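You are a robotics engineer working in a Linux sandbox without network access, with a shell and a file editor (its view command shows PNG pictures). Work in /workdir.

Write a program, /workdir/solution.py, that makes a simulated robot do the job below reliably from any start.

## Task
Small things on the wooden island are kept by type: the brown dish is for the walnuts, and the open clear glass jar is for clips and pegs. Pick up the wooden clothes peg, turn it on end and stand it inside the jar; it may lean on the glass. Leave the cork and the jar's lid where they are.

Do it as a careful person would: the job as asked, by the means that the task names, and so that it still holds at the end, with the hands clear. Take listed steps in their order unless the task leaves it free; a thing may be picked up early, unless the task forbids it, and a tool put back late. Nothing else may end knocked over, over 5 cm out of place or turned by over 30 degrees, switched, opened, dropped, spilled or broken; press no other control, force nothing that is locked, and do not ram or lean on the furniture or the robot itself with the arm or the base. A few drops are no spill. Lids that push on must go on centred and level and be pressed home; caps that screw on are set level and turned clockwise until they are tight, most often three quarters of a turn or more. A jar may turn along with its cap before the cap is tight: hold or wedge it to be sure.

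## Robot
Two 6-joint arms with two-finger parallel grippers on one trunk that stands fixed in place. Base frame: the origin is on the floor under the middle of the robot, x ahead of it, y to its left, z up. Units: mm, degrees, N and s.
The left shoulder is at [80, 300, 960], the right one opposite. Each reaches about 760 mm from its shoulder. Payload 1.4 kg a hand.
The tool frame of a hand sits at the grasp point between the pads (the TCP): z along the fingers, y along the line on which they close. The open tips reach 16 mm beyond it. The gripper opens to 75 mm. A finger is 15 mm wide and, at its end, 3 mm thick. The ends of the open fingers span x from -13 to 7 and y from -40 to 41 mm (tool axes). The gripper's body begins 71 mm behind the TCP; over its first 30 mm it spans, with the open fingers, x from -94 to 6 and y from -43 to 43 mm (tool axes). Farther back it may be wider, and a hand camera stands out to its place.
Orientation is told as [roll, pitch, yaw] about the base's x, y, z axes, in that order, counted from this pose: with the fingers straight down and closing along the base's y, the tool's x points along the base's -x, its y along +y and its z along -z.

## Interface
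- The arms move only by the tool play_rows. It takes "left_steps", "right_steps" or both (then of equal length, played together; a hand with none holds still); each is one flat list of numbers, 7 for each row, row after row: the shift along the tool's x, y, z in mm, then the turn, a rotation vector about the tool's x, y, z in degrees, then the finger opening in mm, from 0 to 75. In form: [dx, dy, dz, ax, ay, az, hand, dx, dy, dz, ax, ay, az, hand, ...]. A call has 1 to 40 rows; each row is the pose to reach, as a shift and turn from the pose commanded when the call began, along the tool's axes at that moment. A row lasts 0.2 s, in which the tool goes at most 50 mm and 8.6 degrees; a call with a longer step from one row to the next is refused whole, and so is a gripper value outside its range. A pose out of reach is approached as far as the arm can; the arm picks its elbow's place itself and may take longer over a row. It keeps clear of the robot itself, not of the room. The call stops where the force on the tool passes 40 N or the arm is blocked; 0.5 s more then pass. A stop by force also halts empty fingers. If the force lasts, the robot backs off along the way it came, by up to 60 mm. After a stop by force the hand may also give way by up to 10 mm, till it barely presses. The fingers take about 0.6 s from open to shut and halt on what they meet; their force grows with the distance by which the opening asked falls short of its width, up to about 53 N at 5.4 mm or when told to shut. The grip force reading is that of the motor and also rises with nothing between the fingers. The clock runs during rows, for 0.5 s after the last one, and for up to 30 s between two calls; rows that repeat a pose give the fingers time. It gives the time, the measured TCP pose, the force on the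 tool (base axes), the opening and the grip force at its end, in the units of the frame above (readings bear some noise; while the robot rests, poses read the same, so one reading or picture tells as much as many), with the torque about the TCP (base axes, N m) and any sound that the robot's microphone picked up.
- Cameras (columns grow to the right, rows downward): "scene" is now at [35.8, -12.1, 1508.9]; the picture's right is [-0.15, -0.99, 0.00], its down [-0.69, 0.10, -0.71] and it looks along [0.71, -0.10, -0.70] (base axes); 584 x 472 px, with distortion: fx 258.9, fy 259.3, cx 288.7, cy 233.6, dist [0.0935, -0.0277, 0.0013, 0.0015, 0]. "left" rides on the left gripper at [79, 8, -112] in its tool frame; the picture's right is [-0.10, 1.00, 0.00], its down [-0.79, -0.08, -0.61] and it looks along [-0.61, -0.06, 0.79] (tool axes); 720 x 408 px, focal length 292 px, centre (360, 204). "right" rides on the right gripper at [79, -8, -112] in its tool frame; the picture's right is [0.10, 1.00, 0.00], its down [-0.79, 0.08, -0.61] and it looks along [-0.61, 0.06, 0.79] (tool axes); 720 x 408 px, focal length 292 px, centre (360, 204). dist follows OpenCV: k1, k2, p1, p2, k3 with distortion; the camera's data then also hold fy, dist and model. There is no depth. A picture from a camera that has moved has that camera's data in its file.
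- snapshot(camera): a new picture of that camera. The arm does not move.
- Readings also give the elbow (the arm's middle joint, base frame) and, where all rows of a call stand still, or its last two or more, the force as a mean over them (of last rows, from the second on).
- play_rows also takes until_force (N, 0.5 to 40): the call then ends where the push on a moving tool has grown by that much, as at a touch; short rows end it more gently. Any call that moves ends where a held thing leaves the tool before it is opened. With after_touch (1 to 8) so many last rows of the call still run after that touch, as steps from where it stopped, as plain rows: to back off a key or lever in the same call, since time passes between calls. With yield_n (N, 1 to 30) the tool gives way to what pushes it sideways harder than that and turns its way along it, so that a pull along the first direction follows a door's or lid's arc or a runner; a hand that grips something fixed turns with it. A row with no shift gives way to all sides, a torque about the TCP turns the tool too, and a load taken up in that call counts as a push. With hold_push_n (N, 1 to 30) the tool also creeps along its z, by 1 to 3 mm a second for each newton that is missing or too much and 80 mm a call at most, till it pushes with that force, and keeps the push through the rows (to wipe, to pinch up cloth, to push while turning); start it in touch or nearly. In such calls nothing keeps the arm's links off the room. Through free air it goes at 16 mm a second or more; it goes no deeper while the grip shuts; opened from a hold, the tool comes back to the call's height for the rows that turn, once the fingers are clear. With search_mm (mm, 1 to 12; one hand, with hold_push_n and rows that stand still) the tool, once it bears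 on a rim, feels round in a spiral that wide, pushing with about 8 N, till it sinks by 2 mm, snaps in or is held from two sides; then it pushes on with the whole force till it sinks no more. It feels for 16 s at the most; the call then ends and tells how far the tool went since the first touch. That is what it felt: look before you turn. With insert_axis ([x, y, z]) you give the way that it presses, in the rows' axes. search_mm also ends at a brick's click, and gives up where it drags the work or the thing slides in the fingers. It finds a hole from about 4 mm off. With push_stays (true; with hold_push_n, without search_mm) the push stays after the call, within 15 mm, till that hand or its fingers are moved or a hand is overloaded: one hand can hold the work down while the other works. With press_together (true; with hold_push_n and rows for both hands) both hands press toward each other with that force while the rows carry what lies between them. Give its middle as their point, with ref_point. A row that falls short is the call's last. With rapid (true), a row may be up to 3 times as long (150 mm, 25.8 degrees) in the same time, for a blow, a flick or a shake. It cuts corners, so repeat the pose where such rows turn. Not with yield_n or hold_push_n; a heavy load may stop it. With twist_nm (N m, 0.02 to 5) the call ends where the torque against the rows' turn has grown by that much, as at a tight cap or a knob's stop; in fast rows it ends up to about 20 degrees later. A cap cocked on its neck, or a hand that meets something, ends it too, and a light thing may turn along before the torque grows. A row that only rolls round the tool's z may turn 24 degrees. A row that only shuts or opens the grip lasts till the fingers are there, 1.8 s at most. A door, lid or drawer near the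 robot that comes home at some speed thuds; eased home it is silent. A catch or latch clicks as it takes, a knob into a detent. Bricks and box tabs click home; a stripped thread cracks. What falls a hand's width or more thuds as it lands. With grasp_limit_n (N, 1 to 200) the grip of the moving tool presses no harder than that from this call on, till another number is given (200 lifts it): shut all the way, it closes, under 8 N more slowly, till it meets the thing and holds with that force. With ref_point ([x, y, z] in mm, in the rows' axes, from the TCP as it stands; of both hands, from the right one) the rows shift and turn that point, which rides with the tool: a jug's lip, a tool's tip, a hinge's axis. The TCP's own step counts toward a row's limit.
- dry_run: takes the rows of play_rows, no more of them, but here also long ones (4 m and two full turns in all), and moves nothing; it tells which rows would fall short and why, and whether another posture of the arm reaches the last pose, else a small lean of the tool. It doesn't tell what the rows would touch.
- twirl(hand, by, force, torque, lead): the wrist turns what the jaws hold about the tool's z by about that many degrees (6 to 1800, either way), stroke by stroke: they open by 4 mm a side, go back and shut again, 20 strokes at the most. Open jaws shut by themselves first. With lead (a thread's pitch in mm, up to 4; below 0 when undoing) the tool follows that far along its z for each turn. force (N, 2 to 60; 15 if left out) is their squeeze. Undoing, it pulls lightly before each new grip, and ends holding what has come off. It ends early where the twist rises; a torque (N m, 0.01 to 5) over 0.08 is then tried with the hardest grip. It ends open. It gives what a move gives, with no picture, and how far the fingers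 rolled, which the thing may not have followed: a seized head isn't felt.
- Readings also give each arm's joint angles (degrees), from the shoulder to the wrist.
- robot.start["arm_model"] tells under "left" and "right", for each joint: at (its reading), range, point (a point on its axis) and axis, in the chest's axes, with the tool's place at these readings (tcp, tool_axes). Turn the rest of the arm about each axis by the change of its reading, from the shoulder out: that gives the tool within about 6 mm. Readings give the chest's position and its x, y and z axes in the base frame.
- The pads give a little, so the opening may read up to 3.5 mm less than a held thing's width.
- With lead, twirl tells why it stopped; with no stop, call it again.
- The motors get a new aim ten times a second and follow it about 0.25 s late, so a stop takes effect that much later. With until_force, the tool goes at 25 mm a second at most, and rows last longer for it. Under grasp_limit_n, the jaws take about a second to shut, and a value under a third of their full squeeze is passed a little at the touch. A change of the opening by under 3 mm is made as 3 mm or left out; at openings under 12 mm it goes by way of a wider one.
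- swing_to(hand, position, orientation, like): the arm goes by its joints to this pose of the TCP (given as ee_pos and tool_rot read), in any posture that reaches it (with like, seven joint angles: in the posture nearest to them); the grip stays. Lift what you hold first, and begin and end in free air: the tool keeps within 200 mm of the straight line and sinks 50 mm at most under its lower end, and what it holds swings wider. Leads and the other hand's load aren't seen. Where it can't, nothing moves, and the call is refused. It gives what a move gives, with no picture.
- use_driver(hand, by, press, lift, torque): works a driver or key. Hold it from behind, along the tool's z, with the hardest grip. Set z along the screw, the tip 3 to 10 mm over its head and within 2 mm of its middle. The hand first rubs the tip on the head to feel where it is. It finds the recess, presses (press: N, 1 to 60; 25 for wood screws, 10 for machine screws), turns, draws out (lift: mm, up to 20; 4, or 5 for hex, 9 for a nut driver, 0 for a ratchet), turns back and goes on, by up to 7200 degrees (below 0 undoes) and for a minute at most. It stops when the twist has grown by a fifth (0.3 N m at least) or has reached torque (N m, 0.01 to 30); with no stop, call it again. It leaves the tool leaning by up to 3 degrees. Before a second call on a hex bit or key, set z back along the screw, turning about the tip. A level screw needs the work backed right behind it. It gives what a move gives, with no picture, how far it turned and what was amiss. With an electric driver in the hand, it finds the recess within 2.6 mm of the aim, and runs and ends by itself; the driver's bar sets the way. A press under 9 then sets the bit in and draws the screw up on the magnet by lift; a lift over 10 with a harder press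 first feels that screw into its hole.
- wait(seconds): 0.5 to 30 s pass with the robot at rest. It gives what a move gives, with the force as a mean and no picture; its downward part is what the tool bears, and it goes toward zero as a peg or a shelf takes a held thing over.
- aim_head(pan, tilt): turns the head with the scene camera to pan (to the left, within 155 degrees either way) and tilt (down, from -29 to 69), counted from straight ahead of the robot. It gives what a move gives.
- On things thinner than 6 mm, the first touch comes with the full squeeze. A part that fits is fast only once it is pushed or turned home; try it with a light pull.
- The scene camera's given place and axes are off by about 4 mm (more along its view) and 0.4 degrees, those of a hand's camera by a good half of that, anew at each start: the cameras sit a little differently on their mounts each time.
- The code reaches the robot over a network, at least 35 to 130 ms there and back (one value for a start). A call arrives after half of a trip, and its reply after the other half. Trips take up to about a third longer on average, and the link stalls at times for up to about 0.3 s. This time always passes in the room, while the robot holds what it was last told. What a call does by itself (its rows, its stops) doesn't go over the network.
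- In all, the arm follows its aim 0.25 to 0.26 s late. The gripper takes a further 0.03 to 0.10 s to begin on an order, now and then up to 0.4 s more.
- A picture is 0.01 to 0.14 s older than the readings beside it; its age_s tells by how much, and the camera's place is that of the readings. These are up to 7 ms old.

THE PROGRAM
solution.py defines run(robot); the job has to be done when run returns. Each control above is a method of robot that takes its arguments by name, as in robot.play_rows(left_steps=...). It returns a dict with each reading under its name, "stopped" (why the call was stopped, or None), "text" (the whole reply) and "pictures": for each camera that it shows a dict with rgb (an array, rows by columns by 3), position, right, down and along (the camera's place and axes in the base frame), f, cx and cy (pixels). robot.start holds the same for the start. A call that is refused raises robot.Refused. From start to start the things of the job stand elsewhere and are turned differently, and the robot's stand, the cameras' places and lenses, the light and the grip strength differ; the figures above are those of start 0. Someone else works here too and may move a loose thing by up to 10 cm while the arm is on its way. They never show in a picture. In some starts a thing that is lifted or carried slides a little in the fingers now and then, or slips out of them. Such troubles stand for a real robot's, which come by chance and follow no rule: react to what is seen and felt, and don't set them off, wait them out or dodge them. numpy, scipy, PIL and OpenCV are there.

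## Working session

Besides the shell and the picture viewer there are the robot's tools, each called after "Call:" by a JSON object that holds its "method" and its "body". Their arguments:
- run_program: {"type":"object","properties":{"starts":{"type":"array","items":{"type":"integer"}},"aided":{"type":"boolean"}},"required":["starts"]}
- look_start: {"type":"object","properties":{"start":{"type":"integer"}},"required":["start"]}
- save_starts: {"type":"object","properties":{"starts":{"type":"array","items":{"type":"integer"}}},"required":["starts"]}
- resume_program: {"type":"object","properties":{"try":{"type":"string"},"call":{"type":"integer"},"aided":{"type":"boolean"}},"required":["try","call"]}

Start 0 reads:
clock: 0.0
left_ee_pos: [306.1, 297.9, 1033.0]
left_tool_rot: [-0.3, -0.2, -0.5]
left_ft_force: [0.5, -0.1, 0.6]
left_moment: [0.01, -0.01, -0.01]
left_grip_width: 75.0
left_finger_force: 0.1
left_joint angles: [0.3, 4.8, 0.0, 87.4, 87.6, 89.7, -0.2]
left_elbow: [102.1, 300.0, 1222.9]
right_ee_pos: [236.5, -463.1, 1034.9]
right_tool_rot: [-0.6, 0.0, -0.3]
right_ft_force: [-0.5, 0.6, -0.2]
right_moment: [-0.07, 0.0, -0.04]
right_grip_width: 75.0
right_finger_force: 0.2
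right_joint angles: [-36.2, 1.3, 0.0, 90.8, 87.6, 90.5, -35.9]
right_elbow: [80.9, -315.0, 1224.2]
chest position: [0.0, -0.2, 960.0]
chest axes: [[1.0, 0.0, 0.0], [0.0, 1.0, 0.0], [0.0, 0.0, 1.0]]
head pan, tilt: [-8.5, 44.5]
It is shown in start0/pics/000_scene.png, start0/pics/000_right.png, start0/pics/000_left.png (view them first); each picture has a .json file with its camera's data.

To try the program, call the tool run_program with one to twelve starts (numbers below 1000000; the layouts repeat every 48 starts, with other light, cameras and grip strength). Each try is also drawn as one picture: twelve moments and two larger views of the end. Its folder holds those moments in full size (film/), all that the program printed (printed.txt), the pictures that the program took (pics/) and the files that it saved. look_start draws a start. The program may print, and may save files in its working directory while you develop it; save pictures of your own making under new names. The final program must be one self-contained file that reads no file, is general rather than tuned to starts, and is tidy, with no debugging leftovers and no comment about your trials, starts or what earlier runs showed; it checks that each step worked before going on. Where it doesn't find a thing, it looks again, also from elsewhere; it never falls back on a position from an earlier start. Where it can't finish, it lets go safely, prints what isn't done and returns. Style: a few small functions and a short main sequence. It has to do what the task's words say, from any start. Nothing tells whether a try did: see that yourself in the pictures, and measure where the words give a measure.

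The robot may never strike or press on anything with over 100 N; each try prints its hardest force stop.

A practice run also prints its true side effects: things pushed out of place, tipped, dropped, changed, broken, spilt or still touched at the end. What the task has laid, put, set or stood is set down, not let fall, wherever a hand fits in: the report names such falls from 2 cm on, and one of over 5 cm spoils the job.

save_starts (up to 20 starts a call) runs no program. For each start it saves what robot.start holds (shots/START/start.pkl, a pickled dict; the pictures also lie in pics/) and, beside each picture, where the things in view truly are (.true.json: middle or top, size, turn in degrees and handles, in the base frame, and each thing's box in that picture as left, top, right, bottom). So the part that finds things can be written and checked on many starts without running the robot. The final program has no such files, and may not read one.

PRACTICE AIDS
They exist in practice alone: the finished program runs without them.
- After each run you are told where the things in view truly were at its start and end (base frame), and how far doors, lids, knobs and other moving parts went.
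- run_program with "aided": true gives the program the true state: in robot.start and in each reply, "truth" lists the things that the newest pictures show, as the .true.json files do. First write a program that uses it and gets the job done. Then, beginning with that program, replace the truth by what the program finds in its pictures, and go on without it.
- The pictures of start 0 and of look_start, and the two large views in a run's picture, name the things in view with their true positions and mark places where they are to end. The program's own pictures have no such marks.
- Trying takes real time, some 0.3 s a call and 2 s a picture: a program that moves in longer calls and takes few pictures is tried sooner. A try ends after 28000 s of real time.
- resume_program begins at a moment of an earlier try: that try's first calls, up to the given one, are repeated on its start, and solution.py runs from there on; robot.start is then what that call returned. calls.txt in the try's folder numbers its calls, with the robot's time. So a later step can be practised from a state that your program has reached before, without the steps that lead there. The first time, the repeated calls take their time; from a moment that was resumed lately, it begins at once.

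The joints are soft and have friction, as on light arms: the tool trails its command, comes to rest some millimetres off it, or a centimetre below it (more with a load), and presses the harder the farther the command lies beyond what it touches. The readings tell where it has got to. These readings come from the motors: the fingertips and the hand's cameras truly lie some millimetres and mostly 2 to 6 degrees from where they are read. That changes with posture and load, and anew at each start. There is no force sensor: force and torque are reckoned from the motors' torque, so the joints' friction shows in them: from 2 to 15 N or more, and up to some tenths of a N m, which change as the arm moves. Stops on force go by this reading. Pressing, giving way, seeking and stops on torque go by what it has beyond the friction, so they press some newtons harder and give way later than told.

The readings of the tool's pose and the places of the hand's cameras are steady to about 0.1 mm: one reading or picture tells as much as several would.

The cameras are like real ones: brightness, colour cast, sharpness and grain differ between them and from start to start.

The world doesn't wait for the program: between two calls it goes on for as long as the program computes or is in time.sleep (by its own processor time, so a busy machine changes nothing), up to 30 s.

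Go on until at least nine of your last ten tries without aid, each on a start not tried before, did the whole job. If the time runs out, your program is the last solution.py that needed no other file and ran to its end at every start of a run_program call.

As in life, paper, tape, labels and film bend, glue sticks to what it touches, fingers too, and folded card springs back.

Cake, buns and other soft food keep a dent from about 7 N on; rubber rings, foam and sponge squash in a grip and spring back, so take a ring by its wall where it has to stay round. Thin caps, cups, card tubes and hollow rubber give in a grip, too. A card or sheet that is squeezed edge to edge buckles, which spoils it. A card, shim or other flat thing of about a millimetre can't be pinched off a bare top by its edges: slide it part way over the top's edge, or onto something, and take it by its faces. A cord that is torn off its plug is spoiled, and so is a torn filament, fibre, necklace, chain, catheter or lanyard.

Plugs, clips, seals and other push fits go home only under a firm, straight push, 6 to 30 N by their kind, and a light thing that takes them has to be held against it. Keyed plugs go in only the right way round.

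```bash
cd /workdir; ls -laR . | head -50; for f in start0/pics/*.json; do echo $f; cat $f; echo; done; nproc; python3 -V; pip list 2>/dev/null
```

```text
.:
total 16
drwxr-xr-x  4 agent agent 4096 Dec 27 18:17 .
drwxr-xr-x 22 root  root  4096 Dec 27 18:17 ..
drwxr-xr-x  2 agent agent 4096 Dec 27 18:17 pics
drwxr-xr-x  3 agent agent 4096 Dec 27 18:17 start0

./pics:
total 8
drwxr-xr-x 2 agent agent 4096 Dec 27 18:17 .
drwxr-xr-x 4 agent agent 4096 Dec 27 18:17 ..

./start0:
total 12
drwxr-xr-x 3 agent agent 4096 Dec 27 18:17 .
drwxr-xr-x 4 agent agent 4096 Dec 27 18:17 ..
drwxr-xr-x 2 agent agent 4096 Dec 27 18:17 pics

./start0/pics:
total 1368
drwxr-xr-x 2 agent agent   4096 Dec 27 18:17 .
drwxr-xr-x 3 agent agent   4096 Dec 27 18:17 ..
-rw-r--r-- 1 agent agent    198 Jan  1  1970 000_left.json
-rw-r--r-- 1 agent agent 448620 Jan  1  1970 000_left.png
-rw-r--r-- 1 agent agent    192 Jan  1  1970 000_right.json
-rw-r--r-- 1 agent agent 427056 Jan  1  1970 000_right.png
-rw-r--r-- 1 agent agent    272 Jan  1  1970 000_scene.json
-rw-r--r-- 1 agent agent 498768 Jan  1  1970 000_scene.png
start0/pics/000_left.json
{"position": [226.4, 306.6, 1145.4], "right": [0.1067, 0.9942, -0.0053], "down": [0.7861, -0.0811, 0.6128], "along": [0.6088, -0.0695, -0.7902], "f": 292.3, "cx": 360.0, "cy": 204.0, "age_s": 0.115}
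start0/pics/000_right.json
{"position": [156.0, -469.1, 1147.4], "right": [-0.092, 0.9957, -0.01], "down": [0.7894, 0.079, 0.6088], "along": [0.607, 0.0481, -0.7933], "f": 292.3, "cx": 360.0, "cy": 204.0, "age_s": 0.11}
start0/pics/000_scene.json
{"position": [35.8, -12.1, 1508.9], "right": [-0.147, -0.9891, 0.0], "down": [-0.6929, 0.103, -0.7136], "along": [0.7058, -0.1049, -0.7006], "f": 258.9, "cx": 288.7, "cy": 233.6, "fy": 259.3, "dist": [0.0935, -0.0277, 0.0013, 0.0015, 0], "model": "radial", "age_s": 0.108}
2
Python 3.13.15
```

View /workdir/start0/pics/000_scene.png

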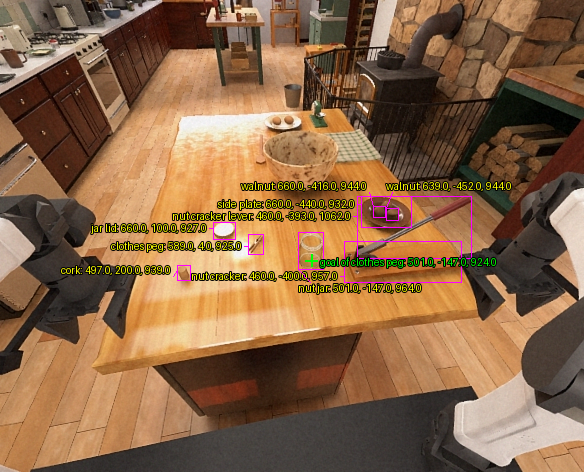

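View /workdir/start0/pics/000_right.png

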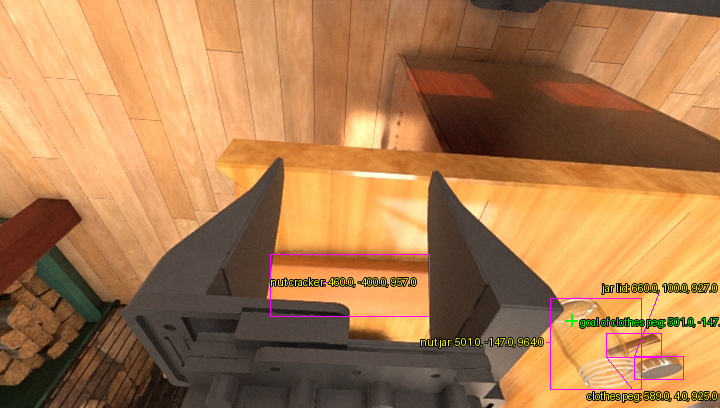

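View /workdir/start0/pics/000_left.png

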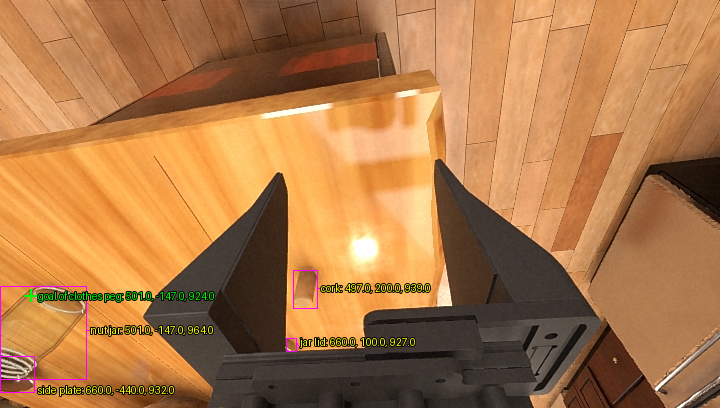

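Call:
{"method": "save_starts", "body": {"starts": [0,1,2,3,4,5,6,7,8,9,10,11,12,13,14,15,16,17,18,19]}}

```text
shots/0: start.pkl, pics/000_scene.true.json, pics/000_right.true.json, pics/000_left.true.json
shots/1: start.pkl, pics/000_scene.true.json, pics/000_right.true.json, pics/000_left.true.json
shots/2: start.pkl, pics/000_scene.true.json, pics/000_right.true.json, pics/000_left.true.json
shots/3: start.pkl, pics/000_scene.true.json, pics/000_right.true.json, pics/000_left.true.json
shots/4: start.pkl, pics/000_scene.true.json, pics/000_right.true.json, pics/000_left.true.json
shots/5: start.pkl, pics/000_scene.true.json, pics/000_right.true.json, pics/000_left.true.json
shots/6: start.pkl, pics/000_scene.true.json, pics/000_right.true.json, pics/000_left.true.json
shots/7: start.pkl, pics/000_scene.true.json, pics/000_right.true.json, pics/000_left.true.json
shots/8: start.pkl, pics/000_scene.true.json, pics/000_right.true.json, pics/000_left.true.json
shots/9: start.pkl, pics/000_scene.true.json, pics/000_right.true.json, pics/000_left.true.json
shots/10: start.pkl, pics/000_scene.true.json, pics/000_right.true.json, pics/000_left.true.json
shots/11: start.pkl, pics/000_scene.true.json, pics/000_right.true.json, pics/000_left.true.json
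shots/12: start.pkl, pics/000_scene.true.json, pics/000_right.true.json, pics/000_left.true.json
shots/13: start.pkl, pics/000_scene.true.json, pics/000_right.true.json, pics/000_left.true.json
shots/14: start.pkl, pics/000_scene.true.json, pics/000_right.true.json, pics/000_left.true.json
shots/15: start.pkl, pics/000_scene.true.json, pics/000_right.true.json, pics/000_left.true.json
shots/16: start.pkl, pics/000_scene.true.json, pics/000_right.true.json, pics/000_left.true.json
shots/17: start.pkl, pics/000_scene.true.json, pics/000_right.true.json, pics/000_left.true.json
shots/18: start.pkl, pics/000_scene.true.json, pics/000_right.true.json, pics/000_left.true.json
shots/19: start.pkl, pics/000_scene.true.json, pics/000_right.true.json, pics/000_left.true.json
```

```bash
cd /workdir; ls -R . | head -60; python3 -c "
import numpy, scipy, cv2, PIL
print(numpy.__version__, scipy.__version__, cv2.__version__, PIL.__version__)
"; python3 -c "import torch" ; python3 -c "import sklearn"; python3 -c "import matplotlib"; free -g; which gcc g++ cc
```

```text
.:
pics
shots
start0

./pics:

./shots:
0
1
10
11
12
13
14
15
16
17
18
19
2
3
4
5
6
7
8
9

./shots/0:
pics
start.pkl

./shots/0/pics:
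000_left.json
000_left.png
000_left.true.json
000_right.json
000_right.png
000_right.true.json
000_scene.json
000_scene.png
000_scene.true.json

./shots/1:
pics
start.pkl

./shots/1/pics:
000_left.json
000_left.png
000_left.true.json
000_right.json
000_right.png
000_right.true.json
000_scene.json
000_scene.png
000_scene.true.json

./shots/10:
2.3.5 1.16.1 4.12.0 12.3.0
               total        used        free      shared  buff/cache   available
Mem:               3           0           3           0           0           3
Swap:              0           0           0Traceback (most recent call last):
  File "<string>", line 1, in <module>
    import torch
ModuleNotFoundError: No module named 'torch'
Traceback (most recent call last):
  File "<string>", line 1, in <module>
    import sklearn
ModuleNotFoundError: No module named 'sklearn'
Traceback (most recent call last):
  File "<string>", line 1, in <module>
    import matplotlib
ModuleNotFoundError: No module named 'matplotlib'
which: no gcc in (/usr/local/sbin:/usr/local/bin:/usr/sbin:/usr/bin:/sbin:/bin)
which: no g++ in (/usr/local/sbin:/usr/local/bin:/usr/sbin:/usr/bin:/sbin:/bin)
which: no cc in (/usr/local/sbin:/usr/local/bin:/usr/sbin:/usr/bin:/sbin:/bin)
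```

```bash
cd /workdir; cat shots/0/pics/000_scene.true.json; echo; python3 -c "
import pickle
s=pickle.load(open('shots/0/start.pkl','rb'))
for k,v in s.items():
    if k=='pictures':
        for c,p in v.items(): print(c,{a:(b if a!='rgb' else b.shape) for a,b in p.items()})
    else: print(k,repr(v))
"
```

```text
{"time_s": 0.0, "things": [{"name": "clothes peg", "centre": [589.0, 4.0, 925.0], "size": [72.0, 12.0, 10.0], "yaw": -33.0, "tilt": 0, "foot_top_z": [920.0, 930.0], "box": [248, 234, 263, 254]}, {"name": "nut jar", "top": [501.0, -147.0, 924.0], "size": [45.0, 45.0], "yaw": -140.0}, {"name": "cork", "centre": [497.0, 200.0, 939.0], "size": [22.0, 21.0, 38.0], "yaw": 90.0, "tilt": 0, "foot_top_z": [920.0, 958.0], "box": [177, 265, 190, 280]}, {"name": "nut cracker lever", "centre": [460.0, -393.0, 1062.0], "handles": [[460.0, -460.0, 1110.0]], "moves": "turns", "axis": [1.0, 0.0, 0.0], "pivot": [460.0, -275.0, 982.0], "now": -31.9, "shut_open": [-32.0, 9.0], "box": [357, 196, 471, 258]}, {"name": "nut cracker", "centre": [460.0, -400.0, 957.0], "size": [300.0, 90.0, 75.0], "yaw": -90.0, "tilt": 0, "foot_top_z": [920.0, 995.0], "box": [344, 241, 461, 282]}, {"name": "walnut", "centre": [639.0, -452.0, 944.0], "size": [36.0, 36.0, 38.0], "yaw": 113.0, "tilt": 0, "foot_top_z": [925.0, 963.0], "box": [386, 208, 398, 220]}, {"name": "jar lid", "centre": [660.0, 100.0, 927.0], "size": [64.0, 64.0, 14.0], "yaw": 90.0, "tilt": 0, "foot_top_z": [920.0, 934.0], "box": [213, 222, 235, 239]}, {"name": "nut jar", "centre": [501.0, -147.0, 964.0], "size": [68.0, 65.0, 89.0], "yaw": -140.0, "tilt": 0, "foot_top_z": [920.0, 1009.0], "box": [298, 232, 323, 269]}, {"name": "walnut", "centre": [660.0, -416.0, 944.0], "size": [36.0, 36.0, 38.0], "yaw": 113.0, "tilt": 0, "foot_top_z":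 [925.0, 963.0], "box": [373, 206, 385, 217]}, {"name": "side plate", "centre": [660.0, -440.0, 932.0], "size": [160.0, 160.0, 24.0], "yaw": 95.0, "tilt": 0, "foot_top_z": [920.0, 944.0], "box": [361, 196, 411, 227]}]}
stopped None
text 'clock: 0.0\nleft_ee_pos: [306.1, 297.9, 1033.0]\nleft_tool_rot: [-0.3, -0.2, -0.5]\nleft_ft_force: [0.5, -0.1, 0.6]\nleft_moment: [0.01, -0.01, -0.01]\nleft_grip_width: 75.0\nleft_finger_force: 0.1\nleft_joint angles: [0.3, 4.8, 0.0, 87.4, 87.6, 89.7, -0.2]\nleft_elbow: [102.1, 300.0, 1222.9]\nright_ee_pos: [236.5, -463.1, 1034.9]\nright_tool_rot: [-0.6, 0.0, -0.3]\nright_ft_force: [-0.5, 0.6, -0.2]\nright_moment: [-0.07, 0.0, -0.04]\nright_grip_width: 75.0\nright_finger_force: 0.2\nright_joint angles: [-36.2, 1.3, 0.0, 90.8, 87.6, 90.5, -35.9]\nright_elbow: [80.9, -315.0, 1224.2]\nchest position: [0.0, -0.2, 960.0]\nchest axes: [[1.0, 0.0, 0.0], [0.0, 1.0, 0.0], [0.0, 0.0, 1.0]]\nhead pan, tilt: [-8.5, 44.5]'
clock 0.0
left_ee_pos [306.1, 297.9, 1033.0]
left_tool_rot [-0.3, -0.2, -0.5]
left_ft_force [0.5, -0.1, 0.6]
left_moment [0.01, -0.01, -0.01]
left_grip_width 75.0
left_finger_force 0.1
left_joint angles [0.3, 4.8, 0.0, 87.4, 87.6, 89.7, -0.2]
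left_elbow [102.1, 300.0, 1222.9]
right_ee_pos [236.5, -463.1, 1034.9]
right_tool_rot [-0.6, 0.0, -0.3]
right_ft_force [-0.5, 0.6, -0.2]
right_moment [-0.07, 0.0, -0.04]
right_grip_width 75.0
right_finger_force 0.2
right_joint angles [-36.2, 1.3, 0.0, 90.8, 87.6, 90.5, -35.9]
right_elbow [80.9, -315.0, 1224.2]
chest position [0.0, -0.2, 960.0]
chest axes [[1.0, 0.0, 0.0], [0.0, 1.0, 0.0], [0.0, 0.0, 1.0]]
head pan, tilt [-8.5, 44.5]
scene {'position': array([  35.8,  -12.1, 1508.9]), 'right': array([-0.147 , -0.9891,  0.    ]), 'down': array([-0.6929,  0.103 , -0.7136]), 'along': array([ 0.7058, -0.1049, -0.7006]), 'f': 258.9, 'cx': 288.7, 'cy': 233.6, 'fy': 259.3, 'dist': array([ 0.0935, -0.0277,  0.0013,  0.0015,  0.    ]), 'model': 'radial', 'age_s': 0.108, 'rgb': (472, 584, 3)}
right {'position': array([ 156. , -469.1, 1147.4]), 'right': array([-0.092 ,  0.9957, -0.01  ]), 'down': array([0.7894, 0.079 , 0.6088]), 'along': array([ 0.607 ,  0.0481, -0.7933]), 'f': 292.3, 'cx': 360.0, 'cy': 204.0, 'age_s': 0.11, 'rgb': (408, 720, 3)}
left {'position': array([ 226.4,  306.6, 1145.4]), 'right': array([ 0.1067,  0.9942, -0.0053]), 'down': array([ 0.7861, -0.0811,  0.6128]), 'along': array([ 0.6088, -0.0695, -0.7902]), 'f': 292.3, 'cx': 360.0, 'cy': 204.0, 'age_s': 0.115, 'rgb': (408, 720, 3)}
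arm_model {'left': {'at': [0.32, 4.83, 0.0, 87.4, 87.61, 89.71, -0.18], 'range': [[-148.0, 173.0], [-88.0, 118.0], [0.0, 0.0], [2.0, 175.0], [-88.0, 88.0], [2.0, 178.0], [-118.0, 118.0]], 'point': [[60.0, 300.0, -40.9], [80.0, 299.9, 0.0], [80.0, 299.9, 0.0], [102.2, 299.7, 263.1], [349.4, 298.4, 313.5], [389.1, 298.2, 239.6], [349.7, 298.2, 204.2]], 'axis': [[0.0, 0.0, -1.0], [0.0056, 1.0, 0.0], [0.0, 0.0, 0.0], [0.0056, 1.0, 0.0], [0.0056, 1.0, 0.0], [1.0, -0.0056, 0.0026], [-0.0026, 0.005, 1.0]], 'slides': [False, False, False, False, False, False, False], 'tcp': [306.0, 297.9, 73.1], 'tool_axes': [[-1.0, 0.0088, -0.0027], [0.0088, 1.0, -0.005], [0.0026, -0.005, -1.0]]}, 'right': {'at': [-36.21, 1.31, 0.0, 90.75, 87.64, 90.49, -35.93], 'range': [[-148.0, 173.0], [-88.0, 118.0], [0.0, 0.0], [2.0, 175.0], [-88.0, 88.0], [2.0, 178.0], [-118.0, 118.0]], 'point': [[60.0, -300.0, -40.9], [76.2, -311.8, 0.0], [76.2, -311.8, 0.0], [81.0, -315.4, 263.9], [280.3, -461.3, 315.1], [312.5, -484.9, 241.3], [280.6, -461.9, 205.8]], 'axis': [[0.0, 0.0, 1.0], [0.5908, 0.8068, 0.0], [0.0, 0.0, 0.0], [0.5908, 0.8068, 0.0], [0.5908, 0.8068, 0.0], [-0.8068, 0.5908, -0.0052], [-0.0008, -0.01, -1.0]], 'slides': [False, False, False, False, False, False, False], 'tcp': [236.5, -463.0, 74.8], 'tool_axes': [[-1.0, 0.005, 0.0008], [0.005, 0.9999, -0.01], [-0.0008, -0.01, -1.0]]}}
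```

Call:
{"method": "save_starts", "body": {"starts": [20,21,22,23,24,25,26,27,28,29,30,31]}}

```text
shots/20: start.pkl, pics/000_scene.true.json, pics/000_right.true.json, pics/000_left.true.json
shots/21: start.pkl, pics/000_scene.true.json, pics/000_right.true.json, pics/000_left.true.json
shots/22: start.pkl, pics/000_scene.true.json, pics/000_right.true.json, pics/000_left.true.json
shots/23: start.pkl, pics/000_scene.true.json, pics/000_right.true.json, pics/000_left.true.json
shots/24: start.pkl, pics/000_scene.true.json, pics/000_right.true.json, pics/000_left.true.json
shots/25: start.pkl, pics/000_scene.true.json, pics/000_right.true.json, pics/000_left.true.json
shots/26: start.pkl, pics/000_scene.true.json, pics/000_right.true.json, pics/000_left.true.json
shots/27: start.pkl, pics/000_scene.true.json, pics/000_right.true.json, pics/000_left.true.json
shots/28: start.pkl, pics/000_scene.true.json, pics/000_right.true.json, pics/000_left.true.json
shots/29: start.pkl, pics/000_scene.true.json, pics/000_right.true.json, pics/000_left.true.json
shots/30: start.pkl, pics/000_scene.true.json, pics/000_right.true.json, pics/000_left.true.json
shots/31: start.pkl, pics/000_scene.true.json, pics/000_right.true.json, pics/000_left.true.json
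```

```bash
cd /workdir; mkdir -p dev view; cat > dev/summ.py <<'E'
import json,pickle,numpy as np
for i in range(32):
    t=json.load(open(f'shots/{i}/pics/000_scene.true.json'))['things']
    s=pickle.load(open(f'shots/{i}/start.pkl','rb'))
    d={}
    for x in t:
        if 'centre' in x: d.setdefault(x['name'],x)
    def f(n,sz=False):
        if n not in d: return 'NONE'
        x=d[n]; return f"{[int(v) for v in x['centre']]}"+(f" y{int(x.get('yaw',0))} {[int(v) for v in x['size']]}" if sz else '')
    print(i,'peg',f('clothes peg',1),'jar',f('nut jar',1),'cork',f('cork'),'lid',f('jar lid'),'nc',f('nut cracker'),'pl',f('side plate'),[k for k in d if k not in ('clothes peg','nut jar','cork','jar lid','nut cracker','side plate','walnut','nut cracker lever')])
for i in range(32):
    s=pickle.load(open(f'shots/{i}/start.pkl','rb'))
    p=s['pictures']['scene']
    print(i,s['left_ee_pos'],s['right_ee_pos'],s['chest position'],s['head pan, tilt'],p['position'],p['f'],p['rgb'].shape,s['pictures']['left']['f'],s['pictures']['left']['rgb'].shape)
E
python3 dev/summ.py
python3 - <<'E'
from PIL import Image
for k in range(4):
    W=Image.new('RGB',(584*3,472*3))
    for j in range(8):
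        i=k*8+j
        im=Image.open(f'/workdir/shots/{i}/pics/000_scene.png')
        W.paste(im,((j%3)*584,(j//3)*472))
    W.save(f'/workdir/view/m{k}.png')
E
```

```text
0 peg [589, 4, 925] y-33 [72, 12, 10] jar [501, -147, 964] y-140 [68, 65, 89] cork [497, 200, 939] lid [660, 100, 927] nc [460, -400, 957] pl [660, -440, 932] []
1 peg [511, -5, 925] y-48 [72, 12, 10] jar [546, -132, 964] y-14 [68, 65, 89] cork [550, 133, 939] lid NONE nc [560, -400, 957] pl NONE ['compactor start key']
2 peg [565, 122, 925] y28 [72, 12, 10] jar [515, -42, 964] y-40 [68, 65, 89] cork [450, 220, 939] lid [660, 200, 927] nc [460, -300, 957] pl [660, -340, 932] []
3 peg [568, 17, 925] y52 [72, 12, 10] jar [577, -178, 964] y-105 [68, 65, 89] cork [408, 200, 939] lid [660, 100, 927] nc [460, -400, 957] pl [660, -440, 932] []
4 peg [394, 195, 925] y-120 [72, 12, 10] jar [495, 51, 964] y9 [68, 65, 89] cork [450, 344, 939] lid [660, 200, 927] nc [460, -300, 957] pl NONE []
5 peg [582, 119, 925] y-161 [72, 12, 10] jar [579, -23, 964] y-116 [68, 65, 89] cork [555, 250, 939] lid [710, 150, 927] nc [510, -350, 957] pl NONE []
6 peg [439, -2, 925] y147 [72, 12, 10] jar [551, -14, 964] y-139 [68, 65, 89] cork [450, 259, 939] lid [660, 200, 927] nc [460, -300, 957] pl NONE []
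7 peg [520, 32, 925] y-42 [72, 12, 10] jar [446, -115, 964] y-111 [68, 65, 89] cork [330, 200, 939] lid [660, 100, 927] nc [460, -400, 957] pl [660, -440, 932] []
8 peg [532, 116, 925] y-37 [72, 12, 10] jar [535, -68, 964] y110 [68, 65, 89] cork [500, 325, 939] lid [710, 150, 927] nc [510, -350, 957] pl NONE []
9 peg [484, -12, 925] y-103 [72, 12, 10] jar NONE cork [340, 250, 939] lid [660, 150, 927] nc [460, -350, 957] pl [660, -390, 932] []
10 peg [567, 140, 925] y-49 [72, 12, 10] jar [519, -31, 964] y65 [68, 65, 89] cork [450, 232, 939] lid [660, 250, 927] nc [460, -250, 957] pl NONE []
11 peg [607, -8, 925] y-176 [72, 12, 10] jar [755, -88, 964] y28 [68, 65, 89] cork [650, 228, 939] lid NONE nc [660, -300, 957] pl NONE []
12 peg [562, 31, 925] y17 [72, 12, 10] jar [499, -169, 964] y-63 [68, 65, 89] cork [397, 200, 939] lid [660, 100, 927] nc [460, -400, 957] pl [660, -440, 932] []
13 peg [587, 47, 925] y-141 [72, 12, 10] jar [457, 12, 964] y135 [68, 65, 89] cork [405, 250, 939] lid [710, 150, 927] nc [510, -350, 957] pl NONE []
14 peg [473, 152, 925] y114 [72, 12, 10] jar [568, 137, 964] y-61 [68, 65, 89] cork [495, 350, 939] lid [660, 250, 927] nc [460, -250, 957] pl NONE []
15 peg [513, -109, 925] y175 [72, 12, 10] jar [589, -212, 964] y-90 [68, 65, 89] cork [534, 100, 939] lid NONE nc [460, -500, 957] pl [660, -540, 932] []
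16 peg [430, 13, 925] y35 [72, 12, 10] jar NONE cork [450, 260, 939] lid [660, 200, 927] nc [460, -300, 957] pl NONE []
17 peg [530, 51, 925] y-175 [72, 12, 10] jar [577, -22, 964] y58 [68, 65, 89] cork [450, 132, 939] lid [660, 150, 927] nc [460, -350, 957] pl [660, -390, 932] []
18 peg [489, 192, 925] y-73 [72, 12, 10] jar [609, 64, 964] y163 [68, 65, 89] cork NONE lid [710, 200, 927] nc [510, -300, 957] pl NONE []
19 peg [490, -114, 925] y-166 [72, 12, 10] jar [615, -225, 964] y-71 [68, 65, 89] cork [508, 100, 939] lid NONE nc [460, -500, 957] pl [660, -540, 932] []
20 peg [574, 112, 925] y18 [72, 12, 10] jar NONE cork [450, 300, 939] lid [660, 150, 927] nc [460, -350, 957] pl [660, -390, 932] []
21 peg [585, 162, 925] y26 [72, 12, 10] jar [443, 38, 964] y60 [68, 65, 89] cork [404, 400, 939] lid [660, 300, 927] nc [460, -200, 957] pl NONE []
22 peg [439, 63, 925] y-110 [72, 12, 10] jar [533, -10, 964] y-51 [68, 65, 89] cork [450, 195, 939] lid [660, 150, 927] nc [460, -350, 957] pl [660, -390, 932] []
23 peg [571, 14, 925] y1 [72, 12, 10] jar [468, -69, 964] y-71 [68, 65, 89] cork [520, 200, 939] lid [660, 100, 927] nc [460, -400, 957] pl [660, -440, 932] []
24 peg [503, 93, 925] y57 [72, 12, 10] jar [503, -75, 964] y16 [68, 65, 89] cork [450, 237, 939] lid [660, 100, 927] nc [460, -400, 957] pl [660, -440, 932] []
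25 peg [539, 39, 925] y-56 [72, 12, 10] jar NONE cork [600, 239, 939] lid NONE nc [610, -250, 957] pl NONE []
26 peg [562, 44, 925] y76 [72, 12, 10] jar [550, -42, 964] y170 [68, 65, 89] cork [454, 250, 939] lid [710, 150, 927] nc [510, -350, 957] pl NONE []
27 peg [512, 25, 925] y131 [72, 12, 10] jar [611, -17, 964] y170 [68, 65, 89] cork [450, 158, 939] lid [660, 100, 927] nc [460, -400, 957] pl [660, -440, 932] []
28 peg [545, 173, 925] y-91 [72, 12, 10] jar [514, 36, 964] y129 [68, 65, 89] cork [399, 300, 939] lid [660, 200, 927] nc [460, -300, 957] pl NONE []
29 peg [597, 66, 925] y-2 [72, 12, 10] jar [629, -71, 964] y-52 [68, 65, 89] cork [600, 302, 939] lid NONE nc [610, -350, 957] pl NONE []
30 peg [556, 89, 925] y-58 [72, 12, 10] jar [514, -62, 964] y-162 [68, 65, 89] cork [447, 200, 939] lid NONE nc [560, -400, 957] pl NONE ['compactor start key']
31 peg [747, 62, 925] y125 [72, 12, 10] jar [635, 45, 964] y-128 [68, 65, 89] cork [650, 285, 939] lid NONE nc [660, -200, 957] pl NONE []
0 [306.1, 297.9, 1033.0] [236.5, -463.1, 1034.9] [0.0, -0.2, 960.0] [-8.5, 44.5] [  35.8  -12.1 1508.9] 258.9 (472, 584, 3) 292.3 (408, 720, 3)
1 [302.3, 301.7, 887.8] [307.3, -300.2, 884.6] [0.0, -0.0, 960.0] [-21.0, 54.1] [  22.9  -26.5 1495.8] 215.6 (472, 584, 3) 292.3 (408, 720, 3)
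2 [306.2, 298.9, 1032.7] [236.9, -464.0, 1034.9] [0.1, 0.1, 959.9] [-14.0, 57.2] [  22.3  -17.1 1491.8] 230.5 (472, 584, 3) 292.3 (408, 720, 3)
3 [307.8, 298.7, 1033.3] [236.6, -463.5, 1034.7] [-0.0, 0.1, 959.9] [-5.0, 42.1] [  38.2   -7.3 1512.4] 283.4 (472, 584, 3) 292.3 (408, 720, 3)
4 [306.1, 302.4, 1032.7] [237.8, -461.2, 1033.9] [-0.1, 0.0, 960.2] [6.0, 52.1] [  29.4    7.9 1498.4] 217.5 (472, 584, 3) 292.3 (408, 720, 3)
5 [312.7, 299.2, 1033.4] [237.1, -462.4, 1034.1] [0.1, -0.1, 960.2] [-2.9, 45.8] [  35.4   -4.2 1507.1] 214.8 (472, 584, 3) 292.3 (408, 720, 3)
6 [306.3, 301.8, 1033.2] [236.8, -462.9, 1034.6] [0.1, -0.0, 959.8] [-21.2, 54.5] [  22.4  -26.6 1495.3] 255.2 (472, 584, 3) 292.3 (408, 720, 3)
7 [306.0, 302.2, 1032.8] [236.8, -463.2, 1034.2] [0.2, 0.1, 959.9] [-20.5, 51.1] [  25.9  -26.9 1499.8] 222.8 (472, 584, 3) 292.3 (408, 720, 3)
8 [306.1, 300.4, 1032.9] [239.5, -462.7, 1034.4] [-0.2, 0.0, 960.1] [4.7, 38.4] [  40.7    7.2 1518. ] 287.5 (472, 584, 3) 292.3 (408, 720, 3)
9 [302.5, 298.0, 1032.7] [236.5, -462.6, 1034.2] [0.2, 0.1, 960.0] [-12.9, 56.2] [  23.7  -15.9 1493.1] 255.1 (472, 584, 3) 292.3 (408, 720, 3)
10 [310.0, 301.5, 1032.8] [236.9, -462.0, 1034.2] [-0.1, -0.1, 960.0] [13.2, 56.7] [  23.    16.2 1492.5] 259.7 (472, 584, 3) 292.3 (408, 720, 3)
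11 [394.2, 300.8, 889.1] [399.3, -299.2, 884.5] [-0.2, -0.1, 959.9] [2.1, 52.8] [  29.     2.6 1497.5] 221.1 (472, 584, 3) 292.3 (408, 720, 3)
12 [306.3, 301.4, 1032.7] [236.8, -463.5, 1034.2] [0.1, -0.0, 960.2] [-3.7, 55.2] [  26.5   -4.7 1494.3] 224.4 (472, 584, 3) 292.3 (408, 720, 3)
13 [305.9, 302.2, 1032.6] [237.8, -461.2, 1034.1] [0.0, 0.0, 960.0] [-16.6, 62.6] [  15.5  -18.4 1485.5] 252.1 (472, 584, 3) 292.3 (408, 720, 3)
14 [305.8, 299.8, 1032.6] [237.7, -461.3, 1034.1] [-0.0, 0.2, 960.0] [18.2, 49.3] [  28.5   24.5 1502.1] 283.7 (472, 584, 3) 292.3 (408, 720, 3)
15 [303.4, 302.6, 1031.4] [241.2, -466.8, 1034.7] [0.1, 0.1, 960.0] [-1.1, 55.8] [ 2.5900e+01 -1.3000e+00  1.4936e+03] 219.0 (472, 584, 3) 292.3 (408, 720, 3)
16 [308.3, 299.9, 1033.1] [237.2, -463.3, 1034.9] [-0.1, 0.0, 959.9] [-19.8, 45.3] [  31.1  -27.7 1507.7] 291.9 (472, 584, 3) 292.3 (408, 720, 3)
17 [305.2, 298.1, 1032.7] [236.6, -462.8, 1034.1] [0.0, 0.0, 960.0] [14.0, 51.5] [  28.1   18.4 1499.2] 223.1 (472, 584, 3) 292.3 (408, 720, 3)
18 [306.5, 298.0, 1033.0] [235.6, -460.4, 1034.1] [0.0, -0.0, 960.1] [17.1, 58.4] [  20.1   20.3 1490.4] 212.3 (472, 584, 3) 292.3 (408, 720, 3)
19 [305.2, 299.5, 1033.0] [236.7, -464.0, 1034.5] [0.0, -0.2, 960.1] [-4.6, 36.7] [  41.8   -7.1 1520.4] 215.5 (472, 584, 3) 292.3 (408, 720, 3)
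20 [305.6, 300.1, 1033.6] [238.6, -462.8, 1034.7] [0.1, 0.0, 959.9] [-4.8, 49.5] [  32.    -6.6 1501.9] 236.9 (472, 584, 3) 292.3 (408, 720, 3)
21 [306.3, 299.2, 1033.3] [237.3, -459.8, 1033.8] [-0.2, -0.1, 960.1] [22.6, 58.6] [  17.6   26.4 1490.1] 253.6 (472, 584, 3) 292.3 (408, 720, 3)
22 [306.4, 300.5, 1032.7] [236.7, -462.6, 1033.9] [0.1, 0.3, 960.1] [-16.0, 47.6] [  30.8  -22.1 1504.4] 267.4 (472, 584, 3) 292.3 (408, 720, 3)
23 [305.8, 302.2, 1033.4] [237.4, -463.5, 1034.6] [0.1, -0.1, 960.1] [-20.4, 46.6] [  29.8  -28.3 1505.9] 232.2 (472, 584, 3) 292.3 (408, 720, 3)
24 [306.0, 301.8, 1032.9] [240.1, -466.2, 1034.6] [-0.1, -0.2, 959.9] [-5.3, 51.8] [  29.8   -7.  1498.8] 263.2 (472, 584, 3) 292.3 (408, 720, 3)
25 [305.5, 300.9, 884.1] [303.0, -301.7, 884.3] [-0.0, 0.1, 960.0] [-3.1, 38.6] [  40.7   -4.7 1517.6] 253.3 (472, 584, 3) 292.3 (408, 720, 3)
26 [304.1, 301.0, 1032.4] [236.8, -463.6, 1034.6] [-0.3, -0.1, 960.0] [-20.6, 47.6] [  28.9  -28.2 1504.5] 214.9 (472, 584, 3) 292.3 (408, 720, 3)
27 [311.9, 302.7, 1032.7] [236.4, -463.1, 1034.5] [0.0, 0.1, 960.1] [9.5, 54.3] [  26.5   12.1 1495.5] 217.0 (472, 584, 3) 292.3 (408, 720, 3)
28 [306.1, 302.4, 1033.1] [236.6, -463.0, 1034.6] [0.1, -0.0, 960.0] [-1.4, 54.7] [  27.1   -1.8 1495. ] 265.1 (472, 584, 3) 292.3 (408, 720, 3)
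29 [304.8, 301.6, 884.5] [306.8, -297.7, 884.7] [-0.0, -0.1, 960.0] [-2.1, 46.6] [  34.8   -3.  1505.8] 223.4 (472, 584, 3) 292.3 (408, 720, 3)
30 [302.6, 302.4, 886.8] [305.9, -300.0, 884.4] [0.2, -0.1, 959.9] [9.8, 41.2] [  37.8   14.5 1513.8] 223.4 (472, 584, 3) 292.3 (408, 720, 3)
31 [396.9, 297.4, 886.0] [394.2, -300.9, 884.9] [-0.1, 0.2, 960.1] [14.2, 49.4] [  31.3   19.5 1500.5] 291.1 (472, 584, 3) 292.3 (408, 720, 3)
```

View /workdir/view/m0.png

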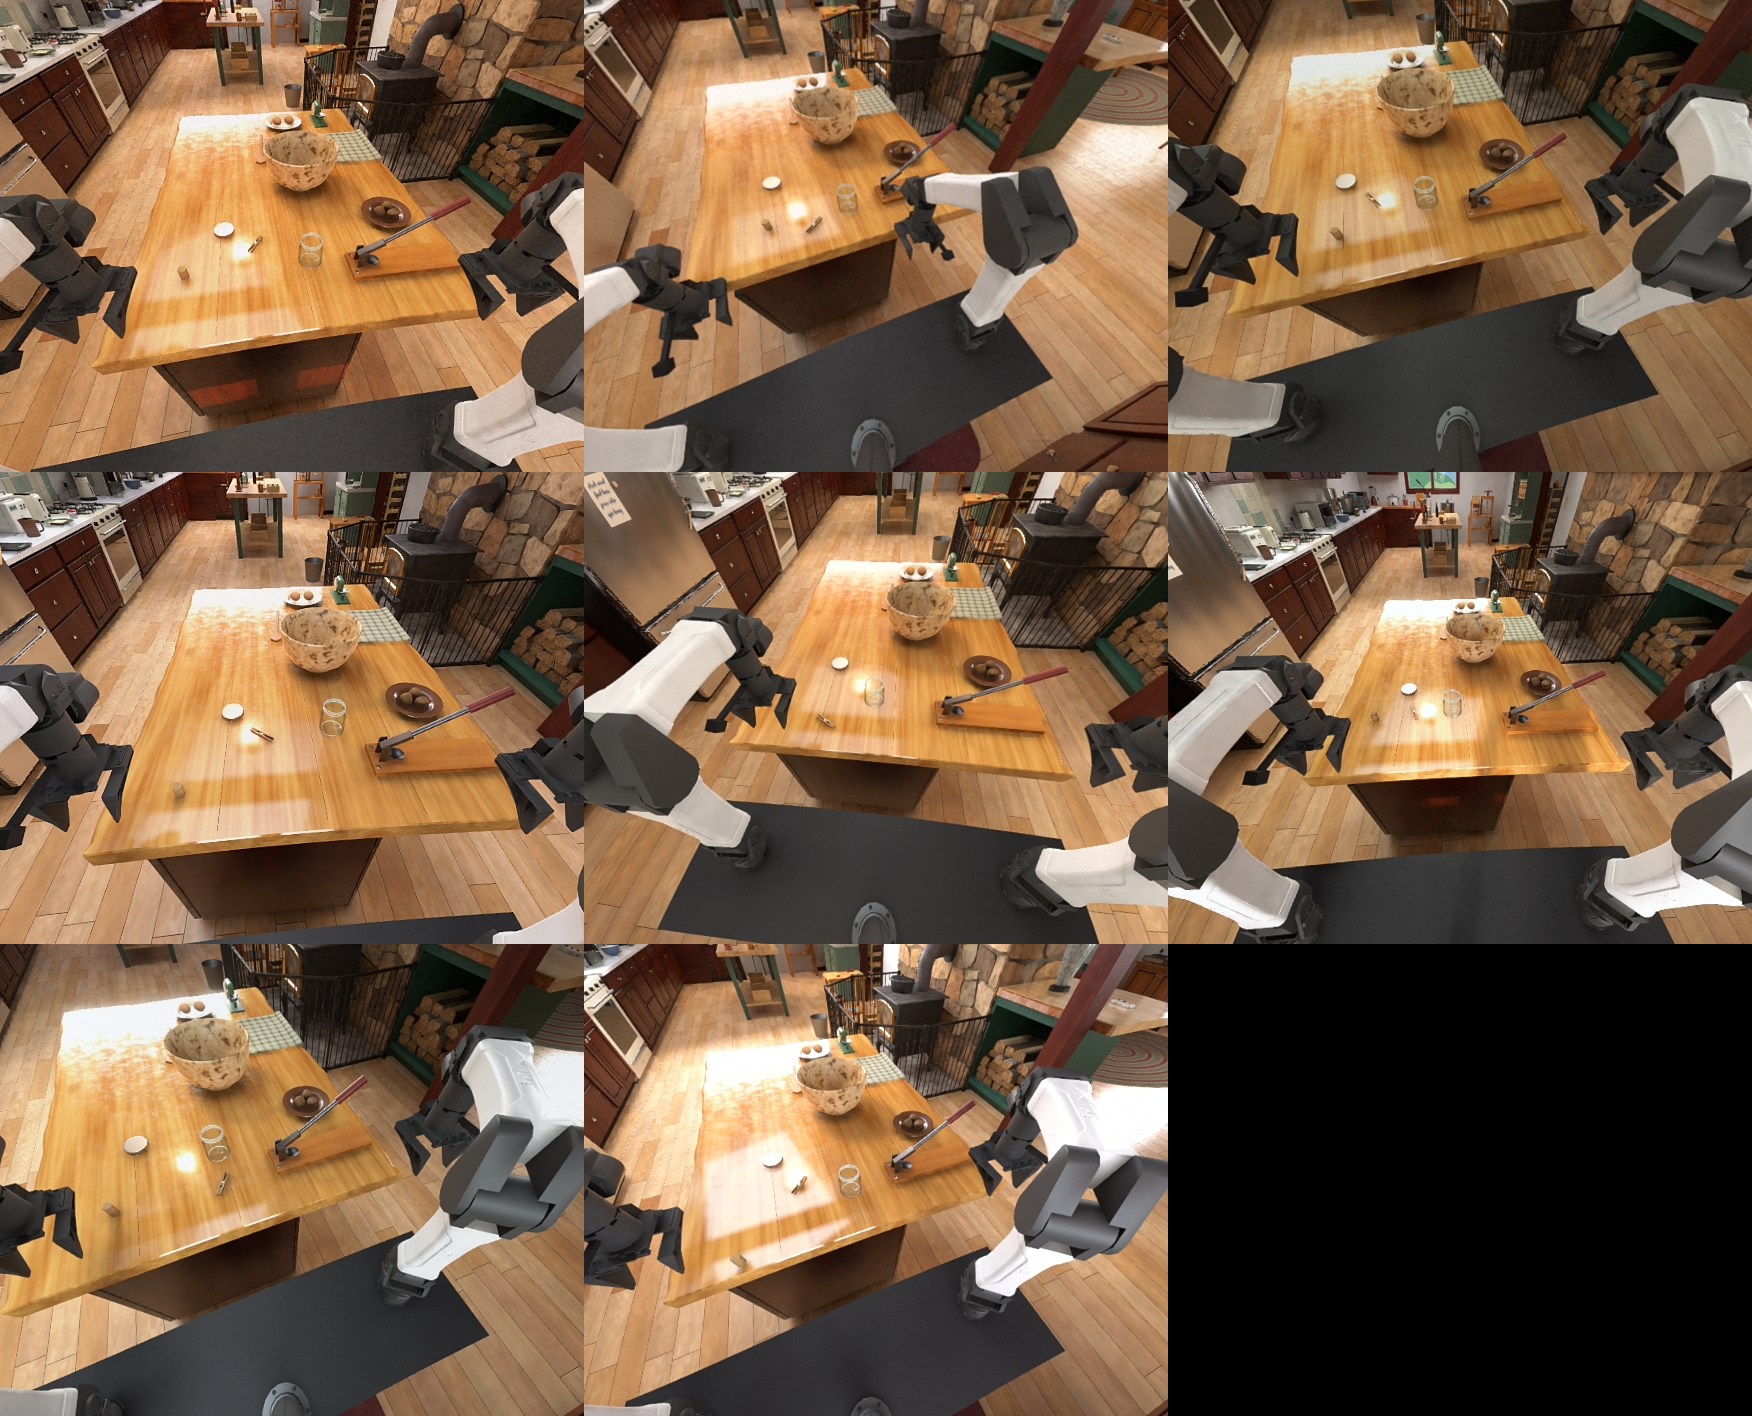

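```bash
cd /workdir; cat > dev/cam.py <<'E'
import numpy as np, cv2, json, pickle
def project(p,P):
    P=np.asarray(P,float); d=P-np.asarray(p['position'])
    z=d@np.asarray(p['along']); x=d@np.asarray(p['right'])/z; y=d@np.asarray(p['down'])/z
    if 'dist' in p:
        k1,k2,p1,p2,k3=p['dist']; r2=x*x+y*y; k=1+k1*r2+k2*r2*r2+k3*r2**3
        x,y=x*k+2*p1*x*y+p2*(r2+2*x*x), y*k+p1*(r2+2*y*y)+2*p2*x*y
    return np.stack([p['f']*x+p['cx'],p.get('fy',p['f'])*y+p['cy']],-1)
def truth(i):
    d={}
    for c in ('scene','left','right'):
        for x in json.load(open(f'/workdir/shots/{i}/pics/000_{c}.true.json'))['things']:
            if 'centre' in x: d.setdefault(x['name'],x)
            elif 'top' in x: d.setdefault('goal',x)
    return d
def start(i): return pickle.load(open(f'/workdir/shots/{i}/start.pkl','rb'))
E
cat > dev/crop.py <<'E'
import sys; sys.path.insert(0,'/workdir/dev')
from cam import *
tiles=[]
for i in range(32):
    t=truth(i); p=start(i)['pictures']['scene']
    g=np.array(t['goal']['top']); c=(g+np.array(t['clothes peg']['centre']))/2+[0,0,20]
    if 'nut jar' not in t: print(i,g)
    u,v=project(p,c).astype(int)
    im=p['rgb'][v-40:v+40,u-55:u+55]
    im=cv2.resize(im,None,fx=4,fy=4,interpolation=cv2.INTER_CUBIC)
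    cv2.putText(im,str(i),(5,20),0,0.7,(0,0,255),2)
    tiles.append(im)
for k in range(2):
    W=np.vstack([np.hstack(tiles[k*16+r*4:k*16+r*4+4]) for r in range(4)])
    cv2.imwrite(f'/workdir/view/c{k}.png',W[...,::-1])
E
python3 dev/crop.py
```

```text
9 [ 508. -109.  924.]
16 [584. -74. 924.]
20 [541. -94. 924.]
25 [760. -16. 924.]
```

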